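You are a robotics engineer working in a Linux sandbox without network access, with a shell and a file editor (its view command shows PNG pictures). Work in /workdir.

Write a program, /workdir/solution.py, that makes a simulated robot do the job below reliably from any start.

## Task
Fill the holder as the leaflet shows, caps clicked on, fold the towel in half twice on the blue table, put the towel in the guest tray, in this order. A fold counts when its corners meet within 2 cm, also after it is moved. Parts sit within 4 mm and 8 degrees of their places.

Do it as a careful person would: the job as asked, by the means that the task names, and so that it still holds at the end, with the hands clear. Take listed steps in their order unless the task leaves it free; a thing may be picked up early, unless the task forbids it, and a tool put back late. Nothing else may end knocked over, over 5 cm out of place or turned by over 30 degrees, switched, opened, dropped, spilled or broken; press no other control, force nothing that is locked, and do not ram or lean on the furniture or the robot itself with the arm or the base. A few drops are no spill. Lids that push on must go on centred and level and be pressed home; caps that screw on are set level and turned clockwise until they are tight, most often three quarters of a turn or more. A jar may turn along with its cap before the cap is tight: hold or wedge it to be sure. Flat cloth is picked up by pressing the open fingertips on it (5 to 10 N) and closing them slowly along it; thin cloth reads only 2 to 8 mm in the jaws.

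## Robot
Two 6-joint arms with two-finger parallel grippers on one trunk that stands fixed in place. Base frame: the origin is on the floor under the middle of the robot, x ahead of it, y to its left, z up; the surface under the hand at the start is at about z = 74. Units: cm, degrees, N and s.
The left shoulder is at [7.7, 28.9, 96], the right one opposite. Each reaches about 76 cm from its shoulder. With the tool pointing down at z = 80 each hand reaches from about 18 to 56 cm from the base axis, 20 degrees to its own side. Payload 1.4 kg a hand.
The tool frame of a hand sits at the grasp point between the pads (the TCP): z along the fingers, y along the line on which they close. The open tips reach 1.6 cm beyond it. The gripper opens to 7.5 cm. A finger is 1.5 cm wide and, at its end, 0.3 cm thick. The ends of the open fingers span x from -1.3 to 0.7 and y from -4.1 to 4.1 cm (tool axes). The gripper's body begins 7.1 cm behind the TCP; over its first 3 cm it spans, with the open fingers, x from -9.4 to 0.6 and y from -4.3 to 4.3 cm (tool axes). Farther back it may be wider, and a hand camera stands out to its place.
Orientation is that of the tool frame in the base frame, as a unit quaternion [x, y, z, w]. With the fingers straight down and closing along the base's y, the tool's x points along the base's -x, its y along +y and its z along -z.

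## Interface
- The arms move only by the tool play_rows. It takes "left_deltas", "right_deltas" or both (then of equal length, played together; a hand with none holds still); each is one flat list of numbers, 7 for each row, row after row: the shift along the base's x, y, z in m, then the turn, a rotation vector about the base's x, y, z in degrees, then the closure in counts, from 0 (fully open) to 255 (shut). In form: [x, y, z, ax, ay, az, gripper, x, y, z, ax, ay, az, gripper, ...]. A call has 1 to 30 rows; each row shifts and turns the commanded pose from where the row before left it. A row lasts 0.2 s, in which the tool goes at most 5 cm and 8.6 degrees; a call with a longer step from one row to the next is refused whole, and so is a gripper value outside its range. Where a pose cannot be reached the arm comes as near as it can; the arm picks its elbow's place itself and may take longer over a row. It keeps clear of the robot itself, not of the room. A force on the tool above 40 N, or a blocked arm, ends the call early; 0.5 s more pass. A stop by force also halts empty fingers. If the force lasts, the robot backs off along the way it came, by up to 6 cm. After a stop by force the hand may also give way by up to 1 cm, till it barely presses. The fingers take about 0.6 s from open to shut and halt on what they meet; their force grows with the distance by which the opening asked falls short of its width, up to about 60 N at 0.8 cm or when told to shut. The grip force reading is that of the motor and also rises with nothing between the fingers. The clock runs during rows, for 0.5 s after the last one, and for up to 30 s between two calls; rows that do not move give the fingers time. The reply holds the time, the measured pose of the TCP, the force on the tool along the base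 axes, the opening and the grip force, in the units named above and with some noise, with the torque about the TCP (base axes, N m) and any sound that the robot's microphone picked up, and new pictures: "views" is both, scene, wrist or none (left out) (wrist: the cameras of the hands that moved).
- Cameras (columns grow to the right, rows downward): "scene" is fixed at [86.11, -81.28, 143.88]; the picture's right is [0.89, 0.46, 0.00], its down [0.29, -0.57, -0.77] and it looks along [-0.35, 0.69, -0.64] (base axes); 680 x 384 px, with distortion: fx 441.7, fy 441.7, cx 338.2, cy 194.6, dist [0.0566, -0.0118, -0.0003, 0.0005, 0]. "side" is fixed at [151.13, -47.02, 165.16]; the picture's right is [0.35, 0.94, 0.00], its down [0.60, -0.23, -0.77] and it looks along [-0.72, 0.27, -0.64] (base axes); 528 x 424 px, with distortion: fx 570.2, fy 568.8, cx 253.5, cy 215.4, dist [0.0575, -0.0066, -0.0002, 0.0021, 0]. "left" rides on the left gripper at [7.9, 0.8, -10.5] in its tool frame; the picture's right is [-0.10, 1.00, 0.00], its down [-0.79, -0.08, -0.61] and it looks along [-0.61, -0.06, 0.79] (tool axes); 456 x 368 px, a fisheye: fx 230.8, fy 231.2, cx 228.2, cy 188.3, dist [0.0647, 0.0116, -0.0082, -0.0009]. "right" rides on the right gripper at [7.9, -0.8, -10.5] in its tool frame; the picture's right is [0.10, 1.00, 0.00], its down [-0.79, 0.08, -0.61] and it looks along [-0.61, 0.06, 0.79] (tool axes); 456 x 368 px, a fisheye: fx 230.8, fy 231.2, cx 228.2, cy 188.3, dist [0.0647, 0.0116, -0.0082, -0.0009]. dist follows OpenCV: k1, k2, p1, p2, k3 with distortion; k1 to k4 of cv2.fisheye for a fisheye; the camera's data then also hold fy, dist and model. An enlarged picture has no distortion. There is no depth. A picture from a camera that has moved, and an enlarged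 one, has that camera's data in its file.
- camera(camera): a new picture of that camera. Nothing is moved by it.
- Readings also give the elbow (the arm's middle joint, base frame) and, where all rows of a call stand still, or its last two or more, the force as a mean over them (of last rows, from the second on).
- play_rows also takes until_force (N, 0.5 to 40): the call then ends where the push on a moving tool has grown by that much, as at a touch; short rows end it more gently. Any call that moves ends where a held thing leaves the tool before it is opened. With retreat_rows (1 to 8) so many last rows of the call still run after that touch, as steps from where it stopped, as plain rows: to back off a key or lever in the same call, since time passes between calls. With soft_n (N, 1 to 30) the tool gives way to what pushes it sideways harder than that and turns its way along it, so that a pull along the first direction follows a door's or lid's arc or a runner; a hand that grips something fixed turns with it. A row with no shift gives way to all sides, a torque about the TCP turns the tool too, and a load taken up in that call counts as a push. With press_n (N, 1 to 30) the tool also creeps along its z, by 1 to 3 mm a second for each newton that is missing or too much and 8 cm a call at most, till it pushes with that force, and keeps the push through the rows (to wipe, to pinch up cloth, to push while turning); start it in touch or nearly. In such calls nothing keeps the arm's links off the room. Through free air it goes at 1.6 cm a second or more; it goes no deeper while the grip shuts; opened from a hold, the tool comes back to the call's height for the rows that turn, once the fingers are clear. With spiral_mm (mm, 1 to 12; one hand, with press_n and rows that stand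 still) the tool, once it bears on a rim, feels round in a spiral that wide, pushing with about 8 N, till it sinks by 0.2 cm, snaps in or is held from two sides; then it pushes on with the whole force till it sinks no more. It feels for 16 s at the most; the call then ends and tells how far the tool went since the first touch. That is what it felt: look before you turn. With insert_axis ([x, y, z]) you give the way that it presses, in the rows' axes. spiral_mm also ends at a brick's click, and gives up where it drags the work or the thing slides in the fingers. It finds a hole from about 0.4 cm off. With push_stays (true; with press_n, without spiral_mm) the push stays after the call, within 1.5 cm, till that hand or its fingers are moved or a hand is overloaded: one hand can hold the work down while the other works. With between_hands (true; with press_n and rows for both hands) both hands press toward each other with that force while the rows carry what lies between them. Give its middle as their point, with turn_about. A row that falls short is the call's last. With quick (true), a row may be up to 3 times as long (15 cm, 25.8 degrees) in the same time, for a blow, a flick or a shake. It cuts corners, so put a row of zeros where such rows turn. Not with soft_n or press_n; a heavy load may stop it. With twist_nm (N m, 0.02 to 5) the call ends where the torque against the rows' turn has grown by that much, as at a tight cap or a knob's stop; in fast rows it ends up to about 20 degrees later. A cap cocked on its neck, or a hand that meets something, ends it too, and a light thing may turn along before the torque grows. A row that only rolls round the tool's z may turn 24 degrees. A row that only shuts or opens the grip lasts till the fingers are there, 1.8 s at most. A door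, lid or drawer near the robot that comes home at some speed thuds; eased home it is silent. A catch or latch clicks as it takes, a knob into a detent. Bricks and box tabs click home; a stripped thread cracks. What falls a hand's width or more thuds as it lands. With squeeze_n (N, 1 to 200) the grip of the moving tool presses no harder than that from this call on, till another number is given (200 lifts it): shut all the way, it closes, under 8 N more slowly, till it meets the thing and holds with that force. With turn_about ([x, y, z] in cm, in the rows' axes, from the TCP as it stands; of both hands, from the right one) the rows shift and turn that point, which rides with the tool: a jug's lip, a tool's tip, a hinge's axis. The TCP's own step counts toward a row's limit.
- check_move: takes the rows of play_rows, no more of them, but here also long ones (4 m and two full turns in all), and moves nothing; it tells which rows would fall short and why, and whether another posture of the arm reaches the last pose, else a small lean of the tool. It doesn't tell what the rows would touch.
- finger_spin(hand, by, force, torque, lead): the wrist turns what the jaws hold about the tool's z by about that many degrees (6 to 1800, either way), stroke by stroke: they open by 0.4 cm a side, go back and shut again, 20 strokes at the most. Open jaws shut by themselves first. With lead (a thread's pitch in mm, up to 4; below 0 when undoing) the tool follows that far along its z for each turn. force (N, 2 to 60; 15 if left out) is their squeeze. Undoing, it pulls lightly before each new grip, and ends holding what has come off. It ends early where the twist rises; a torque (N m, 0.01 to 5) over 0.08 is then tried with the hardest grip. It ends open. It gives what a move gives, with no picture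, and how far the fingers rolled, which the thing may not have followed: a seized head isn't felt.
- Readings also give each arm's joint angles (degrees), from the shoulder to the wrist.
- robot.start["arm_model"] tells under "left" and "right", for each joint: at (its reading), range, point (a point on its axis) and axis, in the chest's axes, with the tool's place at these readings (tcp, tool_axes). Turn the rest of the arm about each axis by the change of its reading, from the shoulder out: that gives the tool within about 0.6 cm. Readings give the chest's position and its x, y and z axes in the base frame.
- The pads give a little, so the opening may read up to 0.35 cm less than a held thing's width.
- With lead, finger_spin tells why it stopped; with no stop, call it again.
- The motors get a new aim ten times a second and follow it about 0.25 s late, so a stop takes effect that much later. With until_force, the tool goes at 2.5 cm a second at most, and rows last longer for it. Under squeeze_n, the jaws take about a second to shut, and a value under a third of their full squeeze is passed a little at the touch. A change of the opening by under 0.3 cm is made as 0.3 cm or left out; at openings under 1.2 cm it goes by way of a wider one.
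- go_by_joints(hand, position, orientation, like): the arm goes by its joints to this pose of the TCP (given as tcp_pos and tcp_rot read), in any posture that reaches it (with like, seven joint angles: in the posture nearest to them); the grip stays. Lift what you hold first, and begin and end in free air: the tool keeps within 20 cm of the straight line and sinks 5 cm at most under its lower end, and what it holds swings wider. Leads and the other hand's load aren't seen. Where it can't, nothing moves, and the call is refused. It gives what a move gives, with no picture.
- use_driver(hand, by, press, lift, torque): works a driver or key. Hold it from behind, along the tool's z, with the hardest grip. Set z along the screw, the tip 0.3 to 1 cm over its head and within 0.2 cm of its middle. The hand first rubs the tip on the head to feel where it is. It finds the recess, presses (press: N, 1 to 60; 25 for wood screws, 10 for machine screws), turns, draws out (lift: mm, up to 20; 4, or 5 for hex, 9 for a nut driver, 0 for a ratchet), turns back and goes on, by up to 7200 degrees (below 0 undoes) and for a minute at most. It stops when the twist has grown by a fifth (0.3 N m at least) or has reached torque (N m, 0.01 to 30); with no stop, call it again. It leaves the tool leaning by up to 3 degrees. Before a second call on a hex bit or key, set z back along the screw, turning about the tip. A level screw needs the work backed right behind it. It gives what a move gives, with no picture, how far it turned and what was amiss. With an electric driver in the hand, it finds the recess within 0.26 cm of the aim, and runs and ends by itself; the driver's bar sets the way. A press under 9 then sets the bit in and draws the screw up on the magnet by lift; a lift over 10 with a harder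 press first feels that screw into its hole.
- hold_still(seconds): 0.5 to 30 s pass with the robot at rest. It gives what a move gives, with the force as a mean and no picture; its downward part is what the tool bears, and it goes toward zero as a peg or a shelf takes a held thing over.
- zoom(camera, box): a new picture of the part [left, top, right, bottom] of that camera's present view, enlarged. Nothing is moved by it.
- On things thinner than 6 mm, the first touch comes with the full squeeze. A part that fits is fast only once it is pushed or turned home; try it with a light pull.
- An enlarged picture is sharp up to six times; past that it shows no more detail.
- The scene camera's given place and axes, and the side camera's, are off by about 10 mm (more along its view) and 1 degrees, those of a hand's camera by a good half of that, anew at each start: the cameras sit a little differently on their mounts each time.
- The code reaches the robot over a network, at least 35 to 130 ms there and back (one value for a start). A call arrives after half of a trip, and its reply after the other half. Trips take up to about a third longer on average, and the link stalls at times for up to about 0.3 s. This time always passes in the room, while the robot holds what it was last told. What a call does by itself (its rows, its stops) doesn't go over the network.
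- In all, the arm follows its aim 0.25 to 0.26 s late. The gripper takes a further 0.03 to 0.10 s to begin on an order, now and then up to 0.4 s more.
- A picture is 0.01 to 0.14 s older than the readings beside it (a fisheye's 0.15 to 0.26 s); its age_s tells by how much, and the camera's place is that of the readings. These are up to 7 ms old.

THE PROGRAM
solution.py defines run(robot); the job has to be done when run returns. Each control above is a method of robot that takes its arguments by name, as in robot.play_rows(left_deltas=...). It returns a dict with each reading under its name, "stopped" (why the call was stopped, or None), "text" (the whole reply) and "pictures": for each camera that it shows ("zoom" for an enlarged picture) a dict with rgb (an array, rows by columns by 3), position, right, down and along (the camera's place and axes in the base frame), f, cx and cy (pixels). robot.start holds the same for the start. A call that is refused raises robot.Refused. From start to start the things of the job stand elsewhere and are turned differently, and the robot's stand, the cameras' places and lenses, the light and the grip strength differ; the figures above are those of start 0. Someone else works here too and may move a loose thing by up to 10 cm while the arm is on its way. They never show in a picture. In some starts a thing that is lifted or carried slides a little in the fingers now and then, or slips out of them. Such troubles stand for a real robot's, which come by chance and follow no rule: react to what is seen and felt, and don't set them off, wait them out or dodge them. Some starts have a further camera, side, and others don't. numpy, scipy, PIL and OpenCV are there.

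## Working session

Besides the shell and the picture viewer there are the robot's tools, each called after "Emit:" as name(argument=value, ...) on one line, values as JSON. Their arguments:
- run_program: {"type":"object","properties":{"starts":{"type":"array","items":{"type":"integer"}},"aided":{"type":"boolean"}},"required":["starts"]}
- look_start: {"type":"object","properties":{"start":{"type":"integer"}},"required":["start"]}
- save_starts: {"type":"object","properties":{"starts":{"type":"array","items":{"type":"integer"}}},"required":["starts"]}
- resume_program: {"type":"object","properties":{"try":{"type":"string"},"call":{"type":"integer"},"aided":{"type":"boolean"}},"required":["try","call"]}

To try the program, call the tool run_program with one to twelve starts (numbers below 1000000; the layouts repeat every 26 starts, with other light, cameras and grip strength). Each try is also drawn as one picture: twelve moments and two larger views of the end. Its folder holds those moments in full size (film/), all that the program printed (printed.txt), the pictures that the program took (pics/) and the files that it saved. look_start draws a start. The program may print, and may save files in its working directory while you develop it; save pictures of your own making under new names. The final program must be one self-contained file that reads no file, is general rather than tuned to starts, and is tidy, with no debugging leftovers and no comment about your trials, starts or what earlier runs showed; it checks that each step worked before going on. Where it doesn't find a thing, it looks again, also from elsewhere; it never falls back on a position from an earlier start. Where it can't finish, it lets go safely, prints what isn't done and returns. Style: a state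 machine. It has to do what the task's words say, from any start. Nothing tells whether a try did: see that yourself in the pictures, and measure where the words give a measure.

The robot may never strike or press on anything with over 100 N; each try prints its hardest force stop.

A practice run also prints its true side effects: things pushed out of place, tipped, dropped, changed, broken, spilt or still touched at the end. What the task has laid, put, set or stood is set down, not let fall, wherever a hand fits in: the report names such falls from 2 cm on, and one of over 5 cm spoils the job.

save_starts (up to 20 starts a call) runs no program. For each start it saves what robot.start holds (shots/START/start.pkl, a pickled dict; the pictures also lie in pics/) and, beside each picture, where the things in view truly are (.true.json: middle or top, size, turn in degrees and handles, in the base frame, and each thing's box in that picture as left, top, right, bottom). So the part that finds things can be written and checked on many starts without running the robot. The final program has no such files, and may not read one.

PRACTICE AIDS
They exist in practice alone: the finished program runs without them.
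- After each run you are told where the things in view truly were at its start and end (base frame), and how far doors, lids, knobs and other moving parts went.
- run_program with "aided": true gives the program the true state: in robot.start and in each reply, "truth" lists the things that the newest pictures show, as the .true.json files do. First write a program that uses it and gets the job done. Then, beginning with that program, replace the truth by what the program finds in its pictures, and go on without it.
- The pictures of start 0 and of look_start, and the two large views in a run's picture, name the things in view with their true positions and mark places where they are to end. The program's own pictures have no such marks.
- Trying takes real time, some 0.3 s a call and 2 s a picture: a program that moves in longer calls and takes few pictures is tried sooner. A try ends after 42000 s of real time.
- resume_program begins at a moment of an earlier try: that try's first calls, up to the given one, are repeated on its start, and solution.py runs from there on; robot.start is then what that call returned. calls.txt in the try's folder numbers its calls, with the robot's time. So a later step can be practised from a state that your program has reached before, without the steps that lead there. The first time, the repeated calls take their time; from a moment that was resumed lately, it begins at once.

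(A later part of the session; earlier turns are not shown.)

Emit:
resume_program(try="093_start258", call=446, aided=true)

```text
start 258: the program ran to its end; ended at 800 s after 17 calls; force stops 0; side effects: none; picture: runs/101_start258/film.png
truly, at the start (base frame, cm): mini shampoo bottle middle [36.0, 27.1, 77.6], turned -161.0 degrees; mini hair oil bottle middle [55.2, 32.0, 77.6], turned 50.0 degrees; mini body wash bottle middle [47.2, 36.0, 77.6], turned -162.0 degrees; mini lotion bottle middle [24.9, 16.7, 77.6], turned 35.0 degrees; talc shaker middle [39.7, 17.7, 77.3], turned 35.0 degrees; bottle cap middle [28.6, 31.1, 74.8], turned 89.0 degrees; bottle cap middle [39.4, 36.9, 74.8], turned 35.0 degrees; bottle cap middle [33.8, 20.6, 74.8], turned -89.0 degrees; towel middle [34.3, 1.2, 76.4], its own corners [[33.6, 10.9, 74.3], [30.6, -2.7, 74.3], [28.6, -3.2, 76.9], [39.6, 12.1, 74.8]], 23% lying open; blue table top [49.0, -2.0, 74.0], turned -90.0 degrees; tray top [35.8, -34.6, 74.5], turned -117.0 degrees; bottle holder middle [47.5, -2.0, 75.2], turned -90.0 degrees; guest tray middle [35.8, -34.6, 75.4], turned -117.0 degrees
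truly, at the end (base frame, cm): mini shampoo bottle middle [47.4, 9.3, 78.4], turned 118.0 degrees; mini hair oil bottle middle [47.5, 3.7, 78.4], turned -14.0 degrees; mini body wash bottle middle [47.4, -1.9, 78.4], turned 121.0 degrees; mini lotion bottle middle [47.5, -7.7, 78.4], turned 23.0 degrees; talc shaker middle [47.6, -13.1, 78.1], turned 78.0 degrees; bottle cap middle [47.5, 3.7, 81.9], turned 159.0 degrees; bottle cap middle [47.4, -1.9, 81.9], turned -14.0 degrees; bottle cap middle [47.4, 9.3, 81.9], turned 151.0 degrees; bottle cap middle [47.5, -7.7, 81.9], turned -113.0 degrees; towel middle [31.2, -1.2, 75.2], its own corners [[24.0, -8.7, 76.0], [24.4, -10.0, 74.3], [24.5, -10.3, 75.1], [24.1, -10.2, 75.8]], 26% lying open; blue table top [49.0, -2.0, 74.0], turned -90.0 degrees; tray top [35.8, -34.6, 74.5], turned -117.0 degrees; bottle holder middle [47.5, -2.0, 75.2], turned -90.0 degrees; guest tray middle [35.8, -34.6, 75.4], turned -117.0 degrees; leaflet middle [70.6, -12.7, 87.3], turned -86.0 degrees
258 tilt=20,arm=1,along=8.5
0 1.7/1.4 a [0.  0.  0.3] bcd [-0.1 -0.2  1.2] [0.1 0.1 1.9] [-0.  -1.6  2.2]
right tilt 20.0 cost 2.9 gap 1.32 nip [ 8.7 -2.7  1.1]
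p 2.1/2.0 a [2.1 2.  0.3] bcd [-0.2  0.   0.9] [-0.3  0.1  1.7] [-1.4 -1.6  2.7]
l 1.9/1.9 a [0.7 0.2 0.3] bcd [-0.2  0.2  0.9] [-0.4  0.1  1.7] [-1.3 -1.4  2.1]
F 1.5/1.7 a [-1.   0.1  0.3] bcd [0.1 0.3 1.1] [-0.3  0.2  1.8] [-0.4 -1.3  2. ]
```

Emit:
resume_program(try="093_start258", call=446, aided=true)

```text
start 258: the program ran to its end; ended at 799 s after 16 calls; force stops 0; side effects: none; picture: runs/102_start258/film.png
truly, at the start (base frame, cm): mini shampoo bottle middle [36.0, 27.1, 77.6], turned -161.0 degrees; mini hair oil bottle middle [55.2, 32.0, 77.6], turned 50.0 degrees; mini body wash bottle middle [47.2, 36.0, 77.6], turned -162.0 degrees; mini lotion bottle middle [24.9, 16.7, 77.6], turned 35.0 degrees; talc shaker middle [39.7, 17.7, 77.3], turned 35.0 degrees; bottle cap middle [28.6, 31.1, 74.8], turned 89.0 degrees; bottle cap middle [39.4, 36.9, 74.8], turned 35.0 degrees; bottle cap middle [33.8, 20.6, 74.8], turned -89.0 degrees; towel middle [34.3, 1.2, 76.4], its own corners [[33.6, 10.9, 74.3], [30.6, -2.7, 74.3], [28.6, -3.2, 76.9], [39.6, 12.1, 74.8]], 23% lying open; blue table top [49.0, -2.0, 74.0], turned -90.0 degrees; tray top [35.8, -34.6, 74.5], turned -117.0 degrees; bottle holder middle [47.5, -2.0, 75.2], turned -90.0 degrees; guest tray middle [35.8, -34.6, 75.4], turned -117.0 degrees
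truly, at the end (base frame, cm): mini shampoo bottle middle [47.4, 9.3, 78.4], turned 118.0 degrees; mini hair oil bottle middle [47.5, 3.7, 78.4], turned -14.0 degrees; mini body wash bottle middle [47.4, -1.9, 78.4], turned 121.0 degrees; mini lotion bottle middle [47.5, -7.7, 78.4], turned 23.0 degrees; talc shaker middle [47.6, -13.1, 78.1], turned 78.0 degrees; bottle cap middle [47.5, 3.7, 81.9], turned 159.0 degrees; bottle cap middle [47.4, -1.9, 81.9], turned -14.0 degrees; bottle cap middle [47.4, 9.3, 81.9], turned 151.0 degrees; bottle cap middle [47.5, -7.7, 81.9], turned -113.0 degrees; towel middle [31.7, -1.7, 75.3], its own corners [[25.6, -9.7, 75.4], [33.2, -5.5, 74.2], [26.0, -11.1, 74.4], [25.5, -11.2, 75.1]], 25% lying open; blue table top [49.0, -2.0, 74.0], turned -90.0 degrees; tray top [35.8, -34.6, 74.5], turned -117.0 degrees; bottle holder middle [47.5, -2.0, 75.2], turned -90.0 degrees; guest tray middle [35.8, -34.6, 75.4], turned -117.0 degrees; leaflet middle [70.6, -12.7, 87.3], turned -86.0 degrees
258 tilt=-2.5,arm=1,along=10
0 1.7/1.4 a [0.  0.  0.3] bcd [-0.1 -0.2  1.2] [0.1 0.1 1.9] [-0.  -1.6  2.2]
right tilt -2.5 cost 5.4 gap 1.2 nip [ 9.7 -1.9  0.1]
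p 2.1/1.8 a [1.  1.8 0.3] bcd [-0.3 -0.1  1. ] [-0.7  0.   2. ] [-1.2 -1.7  2.4]
l 8.3/8.4 a [ 7.6 -4.6  0.2] bcd [-6.1  5.6  0.4] [-6.3  5.6  1. ] [-6.2  4.4  2.5]
F 9.1/9.6 a [ 7.7 -4.6  0.2] bcd [-7.1  5.8  0.4] [-7.6  5.9  1.1] [-7.5  4.4  1.4]
```

Emit:
resume_program(try="093_start258", call=446, aided=true)

```text
start 258: the program ran to its end; ended at 804 s after 16 calls; force stops 0; side effects: none; picture: runs/103_start258/film.png
truly, at the start (base frame, cm): mini shampoo bottle middle [36.0, 27.1, 77.6], turned -161.0 degrees; mini hair oil bottle middle [55.2, 32.0, 77.6], turned 50.0 degrees; mini body wash bottle middle [47.2, 36.0, 77.6], turned -162.0 degrees; mini lotion bottle middle [24.9, 16.7, 77.6], turned 35.0 degrees; talc shaker middle [39.7, 17.7, 77.3], turned 35.0 degrees; bottle cap middle [28.6, 31.1, 74.8], turned 89.0 degrees; bottle cap middle [39.4, 36.9, 74.8], turned 35.0 degrees; bottle cap middle [33.8, 20.6, 74.8], turned -89.0 degrees; towel middle [34.3, 1.2, 76.4], its own corners [[33.6, 10.9, 74.3], [30.6, -2.7, 74.3], [28.6, -3.2, 76.9], [39.6, 12.1, 74.8]], 23% lying open; blue table top [49.0, -2.0, 74.0], turned -90.0 degrees; tray top [35.8, -34.6, 74.5], turned -117.0 degrees; bottle holder middle [47.5, -2.0, 75.2], turned -90.0 degrees; guest tray middle [35.8, -34.6, 75.4], turned -117.0 degrees
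truly, at the end (base frame, cm): mini shampoo bottle middle [47.4, 9.3, 78.4], turned 118.0 degrees; mini hair oil bottle middle [47.5, 3.7, 78.4], turned -14.0 degrees; mini body wash bottle middle [47.4, -1.9, 78.4], turned 121.0 degrees; mini lotion bottle middle [47.5, -7.7, 78.4], turned 23.0 degrees; talc shaker middle [47.6, -13.1, 78.1], turned 78.0 degrees; bottle cap middle [47.5, 3.7, 81.9], turned 159.0 degrees; bottle cap middle [47.4, -1.9, 81.9], turned -14.0 degrees; bottle cap middle [47.4, 9.3, 81.9], turned 151.0 degrees; bottle cap middle [47.5, -7.7, 81.9], turned -113.0 degrees; towel middle [31.8, -1.7, 75.2], its own corners [[24.9, -9.3, 76.0], [25.2, -10.8, 74.4], [25.4, -11.0, 75.1], [25.2, -11.0, 75.9]], 26% lying open; blue table top [49.0, -2.0, 74.0], turned -90.0 degrees; tray top [35.8, -34.6, 74.5], turned -117.0 degrees; bottle holder middle [47.5, -2.0, 75.2], turned -90.0 degrees; guest tray middle [35.8, -34.6, 75.4], turned -117.0 degrees; leaflet middle [70.6, -12.7, 87.3], turned -86.0 degrees
258 tilt=-2.5,arm=1,along=7
0 1.7/1.4 a [0.  0.  0.3] bcd [-0.1 -0.2  1.2] [0.1 0.1 1.9] [-0.  -1.6  2.2]
right tilt -2.5 cost 2.8 gap 1.38 nip [ 7.  -1.9  0.2]
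p 2.1/1.9 a [2.  2.4 0.3] bcd [-0.3  0.   0.9] [-0.5  0.2  1.5] [-1.6 -1.4  3.1]
l 2.9/2.4 a [2.4 0.7 0.3] bcd [-0.8  0.1  0.7] [-1.   0.1  1.3] [-2.4 -1.6  3.1]
F 1.7/1.8 a [-0.2  0.9  0.4] bcd [0.2 0.2 1.1] [0.  0.2 1.9] [-0.3 -1.5  2. ]
```

Emit:
resume_program(try="093_start258", call=446, aided=true)

```text
start 258: the program ran to its end; ended at 781 s after 6 calls; force stops 0; side effects: guest towel is still touched; picture: runs/104_start258/film.png
truly, at the start (base frame, cm): mini shampoo bottle middle [36.0, 27.1, 77.6], turned -161.0 degrees; mini hair oil bottle middle [55.2, 32.0, 77.6], turned 50.0 degrees; mini body wash bottle middle [47.2, 36.0, 77.6], turned -162.0 degrees; mini lotion bottle middle [24.9, 16.7, 77.6], turned 35.0 degrees; talc shaker middle [39.7, 17.7, 77.3], turned 35.0 degrees; bottle cap middle [28.6, 31.1, 74.8], turned 89.0 degrees; bottle cap middle [39.4, 36.9, 74.8], turned 35.0 degrees; bottle cap middle [33.8, 20.6, 74.8], turned -89.0 degrees; towel middle [34.3, 1.2, 76.4], its own corners [[33.6, 10.9, 74.3], [30.6, -2.7, 74.3], [28.6, -3.2, 76.9], [39.6, 12.1, 74.8]], 23% lying open; blue table top [49.0, -2.0, 74.0], turned -90.0 degrees; tray top [35.8, -34.6, 74.5], turned -117.0 degrees; bottle holder middle [47.5, -2.0, 75.2], turned -90.0 degrees; guest tray middle [35.8, -34.6, 75.4], turned -117.0 degrees
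truly, at the end (base frame, cm): mini shampoo bottle middle [47.4, 9.3, 78.4], turned 118.0 degrees; mini hair oil bottle middle [47.5, 3.7, 78.4], turned -14.0 degrees; mini body wash bottle middle [47.4, -1.9, 78.4], turned 121.0 degrees; mini lotion bottle middle [47.5, -7.7, 78.4], turned 23.0 degrees; talc shaker middle [47.6, -13.1, 78.1], turned 78.0 degrees; bottle cap middle [47.5, 3.7, 81.9], turned 159.0 degrees; bottle cap middle [47.4, -1.9, 81.9], turned -14.0 degrees; bottle cap middle [47.4, 9.3, 81.9], turned 151.0 degrees; bottle cap middle [47.5, -7.7, 81.9], turned -113.0 degrees; towel middle [31.8, -0.2, 75.1], its own corners [[25.5, -8.3, 76.2], [25.5, -9.9, 74.3], [25.5, -9.7, 75.2], [25.6, -9.9, 76.0]], 27% lying open; blue table top [49.0, -2.0, 74.0], turned -90.0 degrees; tray top [35.8, -34.6, 74.5], turned -117.0 degrees; bottle holder middle [47.5, -2.0, 75.2], turned -90.0 degrees; guest tray middle [35.8, -34.6, 75.4], turned -117.0 degrees; leaflet middle [70.6, -12.7, 87.3], turned -86.0 degrees
258 tilt=35,arm=1,along=8.5
0 1.7/1.4 a [0.  0.  0.3] bcd [-0.1 -0.2  1.2] [0.1 0.1 1.9] [-0.  -1.6  2.2]
<run_path>.Trouble: the fingers have met something on their way down
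```

```bash
cd /workdir; cat runs/104_start258/log.txt | cut -c1-260 | head -20; grep -n "STACK_GRIP = " src_0*/h_strokes.py src_0*/g_towel.py
```

```text
447 camera side main>shot>picture
448 zoom side [197, 168, 301, 272] _run_code>main>shot
449 t776 hover>travel>pass_through 10  r [27.79 -7.11 87.48] F[ 1.3  0.1 -0.8] gap 7.44/0.1 
450 t778 take_hold>hover>line 5  r [33.18 -5.75 81.57] F[-1.1  0.4  1.1] gap 7.44/0.0 
451 t779 take_hold>hover>approach 4  r [33.15 -5.72 79.56] F[-0.6 -0.5  0.2] gap 7.44/0.1 
      approach [-0.05 -0.38  0.56  0.38 -0.28  0.23]
452 t781 main>take_hold>take_hold 6 {'squeeze_n': 200} r [33.   -5.35 77.36] F[-1.9 -0.2  9.3] gap 7.44/0.0  right hand out of reach, approached as far as the arm can: row 6 (row 6: the arm would mee
Traceback (most recent call last):
  File "solution.py", line 3192, in run
    try: main(robot)
         ~~~~^^^^^^^
  File "solution.py", line 3310, in main
    take_hold(BlindPinch(arm,g,hem,P)); print(arm.hand,'tilt',TILTS[st],'cost %.1f'%costs.min(),'gap',arm.gap,'nip',(carry(inverse(K.pose),nip_of(arm))*(1,s,1)).round(1))
    ~~~~~~~~~^^^^^^^^^^^^^^^^^^^^^^^^^
  File "solution.py", line 3233, in take_hold
    n=ncall(); _take_hold(*P)
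               ~~~~~~~~~~^^^^
  File "solution.py", line 2625, in take_hold
    raise Trouble('the fingers have met something on their way down')
<run_path>.Trouble: the fingers have met something on their way down
src_058/h_strokes.py:66:STACK_GRIP = EdgeGrip(4, 5.0, 7.0, (20, 28))
src_061/h_strokes.py:67:STACK_GRIP = EdgeGrip(4, 5.0, 7.0, (20, 28))
src_062/h_strokes.py:68:STACK_GRIP = EdgeGrip(4, 5.0, 7.0, 30, 7.0)
src_063/h_strokes.py:66:STACK_GRIP = EdgeGrip(4, 5.0, 7.0, 26, press=7.0, rows=15)
src_078/h_strokes.py:70:STACK_GRIP = EdgeGrip(layers=4, along=5.0, opening=7.4, lean=26, rest=1.2, press=12.0, drag=0.25, rows=15)
src_080/h_strokes.py:70:STACK_GRIP = EdgeGrip(layers=4, along=5.0, opening=7.4, lean=26, rest=1.2, press=12.0, drag=0.25, rows=15)
src_093/h_strokes.py:70:STACK_GRIP = EdgeGrip(layers=4, along=5.0, opening=7.4, lean=26, rest=1.2, press=12.0, drag=0.6, rows=15)
```

```bash
cd /workdir && cat src/e_arm.py
```

```text
# ---------------------------------------------------------------------------------------------
# Arms: shapes, routes and moves in true (calibrated) poses
# ---------------------------------------------------------------------------------------------

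FULL_OPENING = 7.5
CEILING = TABLE_Z + 8.8
ROW_UNITS = np.array([100, 100, 100, 1, 1, 1])
# Degrees by which each joint's command must turn to take up the play that friction leaves.
PLAY = np.array([0.35, 0.7, 0.7, 0.7, 0.6, 0.6])
FELL_SHORT = re.compile(r'(left|right) hand out of reach\D*(\d+).*?short by ([\d.]+) cm and ([\d.]+) degrees')


def hand_balls(opening, side):
    """Balls (x, y, z, radius in tool axes) that fill the fingers, the gripper's body and the camera."""
    balls = [(8.6, 0.75 * side, -12, 1.6)] + [(x, 0, -12.2, 0.8) for x in (0, 2, 4, 6)]
    balls += [(-4.4, 0, z, 3.0) for z in (-11, -14, -17)]
    balls += [(x, y, -7.9, 1.4) for x in (-8.4, -5.8, -3.2, -0.7) for y in (-2.8, 0, 2.8)]
    for z, back in ((1.3, -0.5), (0.4, -1.4), (-0.7, -2.3), (-2, -3.2), (-3.6, -4.6), (-5.4, -8.6)):
        radius = max(0.3, 0.17 + 0.13 * (1.6 - z))
        for x in np.linspace(0.65 - radius, back + radius, int((0.65 - back) / 1.6) + 2):
            balls += [(x, sign * (opening / 2 + radius), z, radius) for sign in (-1, 1)]
    return np.array(balls, float)


def closure_for(opening):
    return 255 * (1 - opening / FULL_OPENING)


def eased(count):
    """Shares of a way for so many rows, gentle at both ends."""
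    share = np.arange(count + 1) / count
    return share + 0.6 * share * (1 - share) * (2 * share - 1)


class Link:
    """The connection to the robot, with its newest readings."""

    def __init__(self, robot):
        self.robot = robot
        self.readings = dict(robot.start)
        self.fixed_cameras = [camera for camera in ('side', 'scene') if camera in robot.start['pictures']]
        self.snaps = 0

    def call(self, control, **arguments):
        try:
            reply = getattr(self.robot, control)(**arguments)
        except self.robot.Refused as refusal:
            raise Trouble(f'{control} was refused: {refusal}') from refusal
        self.readings.update(reply)
        self.snaps += 'snap' in str(reply.get('heard'))
        return reply

    def picture(self, camera):
        return self.call('camera', camera=camera)['pictures'][camera]

    def play(self, rows, **options):
        """Plays rows for one arm or both, and goes on after one that falls a little short. Gives the last reply."""
        start = shortfall = 0
        while True:
            parts = {arm: np.array(part[start:start + 30], float) for arm, part in rows.items()}
            reply = self.call('play_rows', **{f'{arm.hand}_deltas': part.ravel().tolist() for arm, part in parts.items()}, **options)
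            short = {hand: (int(row), float(cm) + float(degrees) / 8) for hand, row, cm, degrees in FELL_SHORT.findall(reply['text'])}
            played = min([30] + [row for row, _ in short.values()])
            for arm, part in parts.items():
                arm.follow(part[:played], reply['stopped'] or '', short.get(arm.hand, (0, 0))[1])
            start, shortfall = start + played, shortfall + sum(amount for _, amount in short.values())
            if shortfall > 3 and not reply['stopped']:
                return {**reply, 'stopped': 'the way is out of reach'}
            if reply['stopped'] or start >= max(map(len, rows.values())):
                return reply


class Arm:
    def __init__(self, hand, link, scene):
        self.hand, self.link, self.scene = hand, link, scene
        self.calibration = scene.calibration
        self.linkage = self.calibration.linkages[hand]
        self.home = tool_pose([20, 50 * self.linkage.side, 100], 55 * self.linkage.side, 15)
        self.closure, self.misses = 0.0, 0
        self.drift = np.eye(4)
        self.command, self.lag, self.sense = self.read_pose, np.zeros(6), np.ones(6)
        self.load = self.grasp = self.other = None

    def reading(self, name):
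        return self.link.readings[f'{self.hand}_{name}']

    @property
    def angles(self):
        return self.linkage.angles(self.reading('joint angles'))

    @property
    def gap(self):
        return self.reading('finger_gap')

    @property
    def read_pose(self):
        pose = shift(self.reading('tcp_pos'))
        pose[:3, :3] = Rotation.from_quat(self.reading('tcp_rot')).as_matrix()
        return pose

    @property
    def pose(self):
        """Where the tool truly is."""
        error = self.calibration.true_links(self.hand, self.angles)[6] @ inverse(self.linkage.tool(self.angles))
        return self.drift @ error @ self.read_pose

    def follow(self, rows, stopped, shortfall):
        """Keeps track of the commanded pose and closure through rows that have been played."""
        way = [self.command]
        for row in rows:
            way += [stepped(way[-1], row[:6] * ROW_UNITS * share) for share in (0.25, 0.5, 0.75, 1)]
        self.command, self.closure = way[-1], rows[-1, 6]
        step = difference(self.command, self.read_pose)
        pressing = norm(step[:3]) + norm(step[3:]) / 8 > shortfall + 1.2
        if "row's line" in stopped:
            self.command = min(way, key=lambda pose: norm(place(pose) - place(self.read_pose)))
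        elif stopped or (shortfall and not pressing):
            self.command = self.read_pose

    def catch_up(self):
        """In free air the tool rests near its command; where it does not, the command was misjudged."""
        step = difference(self.command, self.read_pose)
        astray = norm(step[:3]) > 0.9 or norm(step[3:]) > 3
        if astray:
            self.command = self.read_pose
        return astray

    def heading_to(self, point):
        return azimuth(point - self.linkage.base)

    def reach(self, poses):
        """Joint readings for true poses, and the slack that they leave."""
        return self.calibration.angles_for(self.hand, inverse(self.drift) @ poses)

    def balls(self, angles, opening, loaded=True, as_read=False):
        """Centres and radii of balls that fill the arm, the hand and its load."""
        links = self.linkage.links(angles) if as_read else self.drift @ self.calibration.true_links(self.hand, angles)
        parts = [(1, np.array([[0, 0, 17, 4.8], [0, 0, 26.4, 8]])), (2, grid([0, 8, 16, 24], [0], [5], [3.8])),
                 (3, np.array([[0, 0, 0, 4], [5, 0, -7.4, 3.2]])), (6, hand_balls(opening, self.linkage.side))]
        if loaded and self.load is not None:
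            heights = (0.85,) if self.load.kind == CAP else (1.2, 3.5, 5.8)
            parts.append((6, np.c_[carry(self.grasp, np.outer(heights, UP)), np.full(len(heights), 1.7)]))
        centres = np.concatenate([carry(links[..., link, :, :], balls[:, :3]) for link, balls in parts], -2)
        return centres, np.concatenate([balls[:, 3] for _, balls in parts])

    def body_room(self, angles, opening, guard=0.9):
        """Clearance from the robot's body, truly and as the robot's own guard reckons it."""
        centres, radii = self.balls(angles, opening)
        guarded = body_gap(self.balls(angles, opening, as_read=True)[0]) - guard
        between_fingers = body_gap(place(self.linkage.tool(angles))) - 1.2 - guard
        return np.minimum((np.minimum(body_gap(centres), guarded) - radii).min(-1), between_fingers)

    def room(self, angles):
        """Clearance in transit: above all loose things, and away from the leaflet and the robot."""
        centres, radii = self.balls(angles, self.gap)
        theirs, their_radii = self.other.balls(self.other.angles, self.other.gap)
        theirs, their_radii = theirs[their_radii > 1.3], their_radii[their_radii > 1.3]
        gap = np.minimum(centres[..., 2] - CEILING, self.scene.gap(centres, self.scene.things) - 1)
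        gap = np.minimum(gap, (norm(centres[..., None, :] - theirs) - their_radii).min(-1) - 2)
        return np.minimum((gap - radii).min(-1), self.body_room(angles, self.gap))

    def route(self, goal):
        """Joint waypoints from here to the goal angles that keep clear of everything."""
        start, shares = self.angles, np.linspace(0, 1, 13)[:, None]
        needed = min(0.8, *(self.room(np.array([start, goal])) - 0.4))
        if self.room(start + (goal - start) * shares).min() >= needed:
            return [start, goal]
        middle = self.calibration.true_links(self.hand, (start + goal) / 2)[6]
        heading, vias = self.heading_to(place(middle)), []
        for out, up, tilt in grid([0, -8, 8, -16, 16], [0, 4, 8, 14, 20], [0, 15, 35]):
            via, slack = self.reach(stepped(middle, np.r_[level(heading) * out + UP * up, level(heading - 90) * tilt]))
            if slack > 1:
                vias.append(via)
        for via in sorted(vias, key=lambda via: norm(via - start) + norm(via - goal)):
            if self.room(np.r_[start + (via - start) * shares, via + (goal - via) * shares]).min() >= needed:
                return [start, via, goal]
        raise Trouble(f'the {self.hand} arm has no free route')

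    def rows(self, read_poses, opening=None):
        """Rows that lead through these poses (as read); the fingers go to the opening on the way."""
        steps = difference(read_poses[:-1], read_poses[1:]) / ROW_UNITS
        closure = self.closure if opening is None else closure_for(opening)
        return np.c_[steps, np.full(len(steps), closure)]

    @staticmethod
    def row_count(read_poses, speed):
        """How many rows a finely sampled way needs at this speed (cm a row)."""
        steps = difference(read_poses[:-1], read_poses[1:])
        longest = np.maximum(norm(steps[:, :3]) / min(speed, 4.6), norm(steps[:, 3:]) / 8).max()
        return int(np.ceil(1.32 * longest * len(steps) + 1e-6))

    def play(self, rows, **options):
        """Plays rows; a stop that was not asked for is trouble."""
        reply = self.link.play({self: rows}, **options)
        stopped = reply['stopped'] or ''
        if stopped and ('left the tool' in stopped or 'until_force' not in options):
            raise Trouble(f'the {self.hand} arm stopped: {stopped}')
        return reply

    def travel(self, goal, opening=None):
        """Goes through free air to a pose above the loose things."""
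        self.drift = np.eye(4)
        angles, slack = self.reach(goal)
        if slack < -1:
            raise Trouble(f'the {self.hand} arm cannot reach that pose')
        self.lag = np.zeros(6)
        self.catch_up()
        self.pass_through(np.array(self.route(angles)), opening)
        if self.catch_up():
            self.line(goal)

    def pass_through(self, waypoints, opening):
        way = np.r_[0, np.cumsum(norm(np.diff(waypoints, axis=0)) + 1e-6)]
        ahead = difference(self.linkage.tool(waypoints[0]), self.command)

        def poses(shares):
            angles = np.stack([np.interp(shares * way[-1], way, joint) for joint in waypoints.T], -1)
            return np.array([stepped(pose, ahead * (1 - share)) for pose, share in zip(self.linkage.tool(angles), shares)])

        self.play(self.rows(poses(eased(self.row_count(poses(np.linspace(0, 1, 41)), 4.6))), opening))

    def aim_for(self, goal):
        """The joint angles to command for a true pose, given the lag that friction was seen to leave."""
        angles, slack = self.reach(goal)
        if np.min(slack) < -4:
            raise Trouble(f'the {self.hand} arm cannot reach that pose')
        return angles + self.lag

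    def leg(self, start, end, speed):
        return between(start, end, eased(self.row_count(np.array([start, end]), speed)))[1:]

    def line_rows(self, goal, speed=2.5, opening=None):
        poses = self.leg(self.command, self.linkage.tool(self.aim_for(goal)), speed)
        return self.rows(np.concatenate([[self.command], poses]), opening)

    def line(self, goal, speed=2.5, opening=None, **options):
        return self.play(self.line_rows(goal, speed, opening), **options)

    def pass_by(self, goals):
        """Goes through true poses that lie close together, one to a row."""
        return self.play(self.rows(np.concatenate([[self.command], self.linkage.tool(self.aim_for(np.array(goals)))])))

    def approach(self, goal, speed=2.0):
        """Comes down to a pose with each joint turning its usual way at the end, so that its lag repeats."""
        now, angles = self.linkage.solve(self.command)[0], self.aim_for(goal)
        if not self.lag.any():
            self.sense = np.sign(angles - self.aim_for(raised(goal, 1.0)))
            self.sense[[0, 4, 5]] = 1, -1, 1
        via, end = self.linkage.tool(np.array([angles - self.sense * np.maximum(self.sense * (angles - now), PLAY), angles]))
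        self.play(self.rows(np.concatenate([[self.command], self.leg(self.command, via, 2), [via], self.leg(via, end, speed)])))
        if norm(self.miss(goal)) > 1.6:
            raise Trouble(f'something holds the {self.hand} arm back')
        self.lag = angles - self.reach(self.pose)[0]

    def miss(self, goal):
        return place(self.pose) - place(goal)

    def bearing(self, goal, point, force):
        """The command at which the tool, in this true pose, bears down on one of its points with a force."""
        angles = self.aim_for(goal)
        return self.linkage.tool(angles + self.linkage.strain(angles, carry(self.linkage.tool(angles), point), -force * UP))

    def push(self, start, point, forces):
        """From the command `start`, at which it just touches, the tool bears down on a point with these forces."""
        angles = self.linkage.solve(start)[0]
        strain = self.linkage.strain(angles, carry(start @ inverse(self.pose), point), -UP)
        count = self.row_count(self.linkage.tool(angles + np.outer(np.linspace(*forces, 5), strain)), 1.2)
        poses = self.linkage.tool(angles + np.outer(np.linspace(*forces, count + 1), strain))
        return self.play(self.rows(np.concatenate([[self.command], poses[1:]])))

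    def grip(self, opening, rows=1, **options):
        closures = np.linspace(self.closure, closure_for(opening), rows + 1)[1:]
        return self.play(np.c_[np.zeros((rows, 6)), closures], **options)

    def lifted(self, pose, opening, loaded=True):
        """The pose straight above this one at which hand and load are over the loose things."""
        balls = hand_balls(opening, self.linkage.side)
        lowest = (carry(pose, balls[:, :3])[..., 2] - balls[:, 3]).min(-1)
        if loaded and self.load is not None:
            lowest = np.minimum(lowest, place(pose @ self.grasp)[..., 2] - 0.5)
        return raised(pose, np.maximum(CEILING + 1.0 - lowest, 0))

    def rise(self, speed=2.5):
        """Straight up out of the work, as far as needed and as far as the arm can; but first away from the robot's beam."""
        pose = self.pose
        way = between(pose, self.lifted(pose, self.gap), np.linspace(0, 1, 11))
        way = way[:max(1, np.argmin(np.r_[self.reach(way)[1] > -2, False]))]
        room = self.body_room(self.reach(way)[0], self.gap).min()
        if room < -0.4:
            way = shift((0.5 - room) * unit(place(pose) - place(pose).clip((0, -35, 0), (8, 35, 200)))) @ way
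            self.line(way[0], speed)
        if norm(place(way[-1]) - place(pose)) > 0.5:
            self.line(way[-1], speed)

    @property
    def parked(self):
        return norm(self.miss(self.home)) < 4

    def park(self):
        if not self.parked:
            self.rise()
            self.travel(self.home)

    def look(self):
        """Takes a picture with the hand's camera and lets the scene take it in."""
        calibration = self.calibration
        view = self.scene.view(self.hand, self.link.picture(self.hand), self.angles)
        self.drift = np.eye(4)
        if self.gap > FULL_OPENING - 0.05:
            calibration.add_fingertips(view, self.read_pose)
        covers = [] if self.load is None else hulls_of(view, shape_of(self.load.kind), self.pose @ self.grasp)
        view.seen = self.scene.observe(view, covers)
        calibration.aim(view)
        drift = twist(calibration.values[calibration.blocks[self.hand][calibration.DRIFT]])
        self.drift = view.pose @ drift @ inverse(view.pose)
        return view


def unknown_scene(link):
    """A scene of which nothing is known yet, and the two arms in it."""
    scene = Scene()
    left, right = arms = [Arm(hand, link, scene) for hand in HANDS]
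    left.other, right.other = right, left
    return scene, arms
```

```bash
cd /workdir && cat st.py; python st.py 093 | awk '!s[$0]++' | cut -c1-200
```

```text
"""corner statistics of folds: st.py RUN..."""
from rp import *
import re
def main(run):
    lines=open(f'runs/{run}/log.txt').read().split('\n'); st=None; order=None; prev=None
    for l in lines:
        if l.startswith('=='): st=l.split()[1]; n=int(l.split()[3])
        if '## view area' in l or '## released' in l: c=np.array(eval(re.search(r'\[\[.*?\]\]',l).group()))
        if l.startswith('== fold_across'):
            job=snap(run,n); flap,end=job.ends
            if prev is None and 'c' not in dir(): c=np.array([t for t in start(run)['truth'] if 'towel' in t['name']][0]['own_corners'])
            d=norm((c-end.point)[:,:2]); i=np.argsort(d); e=sorted(i[:2],key=lambda k:c[k,2]); f=sorted(i[2:],key=lambda k:-c[k,2]); order=e+f
            h=azimuth(c[f].mean(0)-c[e].mean(0))+90*end.side; F=flat_pose(*c[e[0],:2],h); side=end.side
            loc=lambda c,F:(carry(inverse(F),c[order])*(1,side,1))
            q=loc(c,F); print('\n'+run[-7:],n,'1:',q[1,:2].round(1),(q[2]-q[3])[:2].round(1),'len %.1f'%-q[3,1],end=' ')
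        if '## released' in l and order and st=='fold_across': print('2:',*loc(c,F).round(1),end=' ')
        if l.startswith('== view_towel') and prev=='stow' and order:
            job=snap(run,n); G=flat_pose(*c[order[0],:2],job.open_side); q=loc(c,G); 
            if (place(job.scene.tray)-c[order[0]])@G[:3,0]<0: q[:,:2]*=-1
            print('3:',*q[1:].round(1),end=' ')
        if l.startswith('=='): prev=st
for a in sys.argv[1:]:
    for r in sorted(glob.glob(f'runs/{a}*')): main(r[5:])
print()

tart244 434 1: [-0.2 -0.1] [0.4 0.5] len 39.6 2: [-0.2 -2.   0.3] [-0.4 -2.2  1.1] [ 0.5 -2.3  1.9] [-0.3 -3.6  2.2] 3: [-0.4  1.1  1.3] [0.3 0.9 2. ] [-0.2  0.2  2.6] 
tart244 699 1: [-0.5 -0.3] [0.4 0.6] len 39.9 2: [-0.1 -2.3  0.3] [-0.5 -2.7  0.8] [ 0.9 -2.1  1.4] [ 0.3 -3.5  2.6] 3: [-0.2  0.9  1. ] [1.1 1.5 1.5] [0.5 0.3 3.1] 
tart245 328 1: [-0.2 -0.2] [0.2 0.5] len 39.5 2: [-0.2 -1.7  0.3] [-0.4 -2.   0.8] [ 1.1 -1.9  1.7] [ 0.7 -3.4  2.8] 
tart245 558 1: [0.2 0.2] [-0.1  0.8] len 39.4 2: [-0.1 -1.9  0.4] [ 0.1 -1.7  0.9] [ 0.1 -1.5  1.6] [ 0.1 -2.9  2.5] 3: [0.3 1.3 0.9] [0.5 1.6 1.4] [0.  0.7 2.7] 
tart246 354 1: [ 0.3 -0.1] [-0.6  0.8] len 39.7 2: [-0.1 -2.6  0.3] [ 0.1 -2.6  0.9] [-0.2 -2.9  2. ] [ 0.  -4.1  2.5] 3: [-0.8  0.7  3. ] [-0.9  0.4  3.9] [-0.5 -1.   5.5] 
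tart246 600 1: [0.5 0.2] [-0.7  0.7] len 39.7 2: [-0.2 -2.3  0.3] [ 0.3 -2.2  0.9] [-0.2 -2.5  2.1] [-0.2 -3.9  2.4] 3: [0.3 1.2 1.1] [-0.2  0.9  1.9] [-0.3 -0.6  2.8] 
tart246 815 1: [ 0.2 -0. ] [-0.1  0.4] len 39.6 2: [-0.2 -2.2  0.3] [ 0.1 -2.3  0.9] [-0.3 -2.1  1.5] [-0.4 -3.7  2. ] 3: [0.1 0.9 1.2] [-0.3  1.4  1.6] [-0.5  0.1  2.5] 
tart248 364 1: [-0.1 -0.3] [-0.6  0.6] len 39.8 2: [ 0.  -2.5  0.3] [-0.1 -2.5  0.9] [-0.3 -2.5  1.4] [-0.3 -4.   2.6] 3: [-0.2  1.3  0.8] [-0.   2.   1.3] [0.1 1.  2.9] 
tart248 509 1: [ 0.4 -0. ] [0.  0.9] len 39.8 2: [-0.  -2.7  0.3] [ 0.3 -2.6  0.9] [-0.2 -2.3  1.4] [-0.8 -3.8  2.1] 3: [1.  1.  1.3] [0.3 1.5 3. ] [-0.7  0.4  3. ] 
tart248 748 1: [ 0.1 -0.1] [-0.2  0.7] len 39.7 2: [-0.  -3.2  0.3] [-0.1 -3.2  0.9] [ 1.4 -2.7  1.8] [ 0.4 -4.1  2.2] 
tart248 914 1: [-0.6 -0.3] [-0.3  0.3] len 39.5 2: [-0.2 -2.4  0.4] [-0.7 -2.5  1. ] [-0.9 -2.8  2.2] [-0.8 -4.3  2.3] 3: [-0.4  0.4  1.2] [-1.1  0.5  2. ] [-1.3 -0.5  2.4] 
tart252 382 1: [0.2 0. ] [-0.3  0.6] len 39.6 2: [ 0.1 -2.2  0.3] [ 0.2 -2.   1.1] [-0.5 -2.9  1.7] [-0.3 -3.9  2.7] 3: [-0.1  0.9  1.2] [-0.9  0.4  1.9] [-1.1 -0.6  3. ] 
tart256 423 1: [-0.2 -0.2] [-0.5  0.8] len 39.7 2: [-0.1 -2.6  0.3] [-0.3 -2.7  1.1] [-0.1 -2.4  1.9] [-0.1 -4.1  2.1] 3: [-1.8  0.1  0.9] [-1.9  0.3  2.3] [-1.9 -1.1  3.3] 
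tart256 656 1: [-0.1 -0.1] [0.3 0.7] len 39.8 2: [-0.  -2.1  0.3] [-0.1 -2.1  1.2] [ 0.2 -2.2  1.7] [-0.1 -3.2  2.4] 3: [-0.2  1.2  1.4] [-0.3  1.   1.9] [-0.3  0.1  2.9] 
tart258 420 1: [-0.  -0.3] [-0.6  0.5] len 39.6 2: [-0.1 -2.3  0.3] [-0.2 -2.5  1.2] [ 0.  -2.2  1.9] [-0.1 -3.9  2.2] 3: [-1.6  0.6  1.8] [-1.7  0.5  3.2] [-1.9 -1.1  4. ] 
tart258 606 1: [0.1 0. ] [-0.3  0.7] len 39.8 2: [-0.3 -2.6  0.3] [-0.5 -2.6  1.2] [-0.3 -2.3  1.9] [-0.3 -3.9  2.2] 3: [-2.  -0.6  0.9] [-1.4 -0.   1.9] [-1.3 -1.3  2.8] 
tart260 387 1: [ 0.3 -0.1] [-0.2  0.8] len 39.6 2: [-0.  -2.1  0.3] [ 0.1 -2.4  0.9] [-0.3 -3.   2.4] [-0.5 -4.4  2.4] 3: [0.4 1.2 0.8] [-0.2  1.2  2.6] [-0.6  0.   2.8] 
tart260 647 1: [-0.1 -0.5] [-0.4  0.5] len 39.7 2: [-0.2 -2.7  0.5] [-0.3 -2.7  1.1] [-0.6 -2.6  1.6] [-0.5 -4.2  2.2] 3: [-1.  -0.2  1.6] [-0.7  0.6  2.2] [-1.  -0.8  3.1] 
tart262 334 1: [ 0.7 -0. ] [-0.9  0.7] len 39.7 2: [-0.2 -2.6  0.3] [ 0.5 -2.5  0.9] [-0.  -2.7  1.3] [ 0.1 -4.2  2.6] 3: [0.6 1.3 0.8] [0.1 1.3 1.5] [0.3 0.4 3. ] 
tart262 528 1: [0.7 0.3] [-1.8  1.2] len 39.6 2: [-0.1 -2.2  0.3] [ 0.6 -1.8  0.7] [ 0.3 -1.7  1.8] [ 1.6 -2.6  2.3] 3: [0.8 1.2 0.8] [0.4 1.2 2. ] [2.2 1.1 2.7] 
tart262 779 1: [ 0.2 -0.3] [-0.3  0.4] len 39.8 2: [-0.1 -2.3  0.3] [ 0.1 -2.6  0.9] [ 0.1 -2.2  2. ] [-0.1 -3.6  2.3] 3: [0.  1.  1.2] [0.1 1.6 1.8] [-0.2  0.2  2.5] 
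tart264 431 1: [-0.1 -0.3] [0.  0.6] len 39.6 2: [-0.  -2.3  0.3] [-0.1 -2.6  0.9] [ 0.4 -3.   1.8] [-0.  -4.3  2.2] 3: [-0.1  0.1  1.4] [ 0.8 -0.2  2. ] [-0.3 -1.6  2.5] 
tart264 709 1: [ 0.2 -0. ] [-0.1  0.5] len 39.5 2: [-0.1 -2.6  0.3] [ 0.1 -2.6  1.1] [-0.2 -2.8  1.9] [-0.3 -4.3  2.2] 3: [1.  2.1 0.8] [0.5 2.1 1.6] [-0.2  0.6  2.4] 
tart267 472 1: [ 0.2 -0.1] [-0.1  0.8] len 39.7 2: [-0.  -2.3  0.4] [ 0.1 -2.3  0.9] [-0.2 -2.6  1.4] [-0.3 -3.7  2.3] 
tart267 781 1: [1.  0.4] [-0.1  1. ] len 39.2 2: [ 0.1 -1.9  0.3] [ 1.1 -1.4  0.8] [ 0.7 -2.3  1.7] [ 0.4 -3.   2.3] 
tart268 424 1: [0.3 0.1] [-0.2  0.8] len 39.8 2: [-0.1 -1.7  0.3] [ 0.2 -1.5  1.3] [ 0.2 -1.8  1.9] [ 0.1 -2.7  2.4] 3: [0.2 1.4 0.8] [0.1 1.5 1.6] [0.1 1.3 2.3] 
tart268 751 1: [-0.5 -0.4] [-0.3  0.5] len 39.7 2: [-0.2 -2.3  0.3] [-0.6 -2.6  1. ] [ 0.4 -2.4  2.2] [ 0.1 -3.9  2.4] 3: [0.1 0.4 1.4] [1.4 1.2 1.9] [ 1.1 -0.1  2.7] 
```

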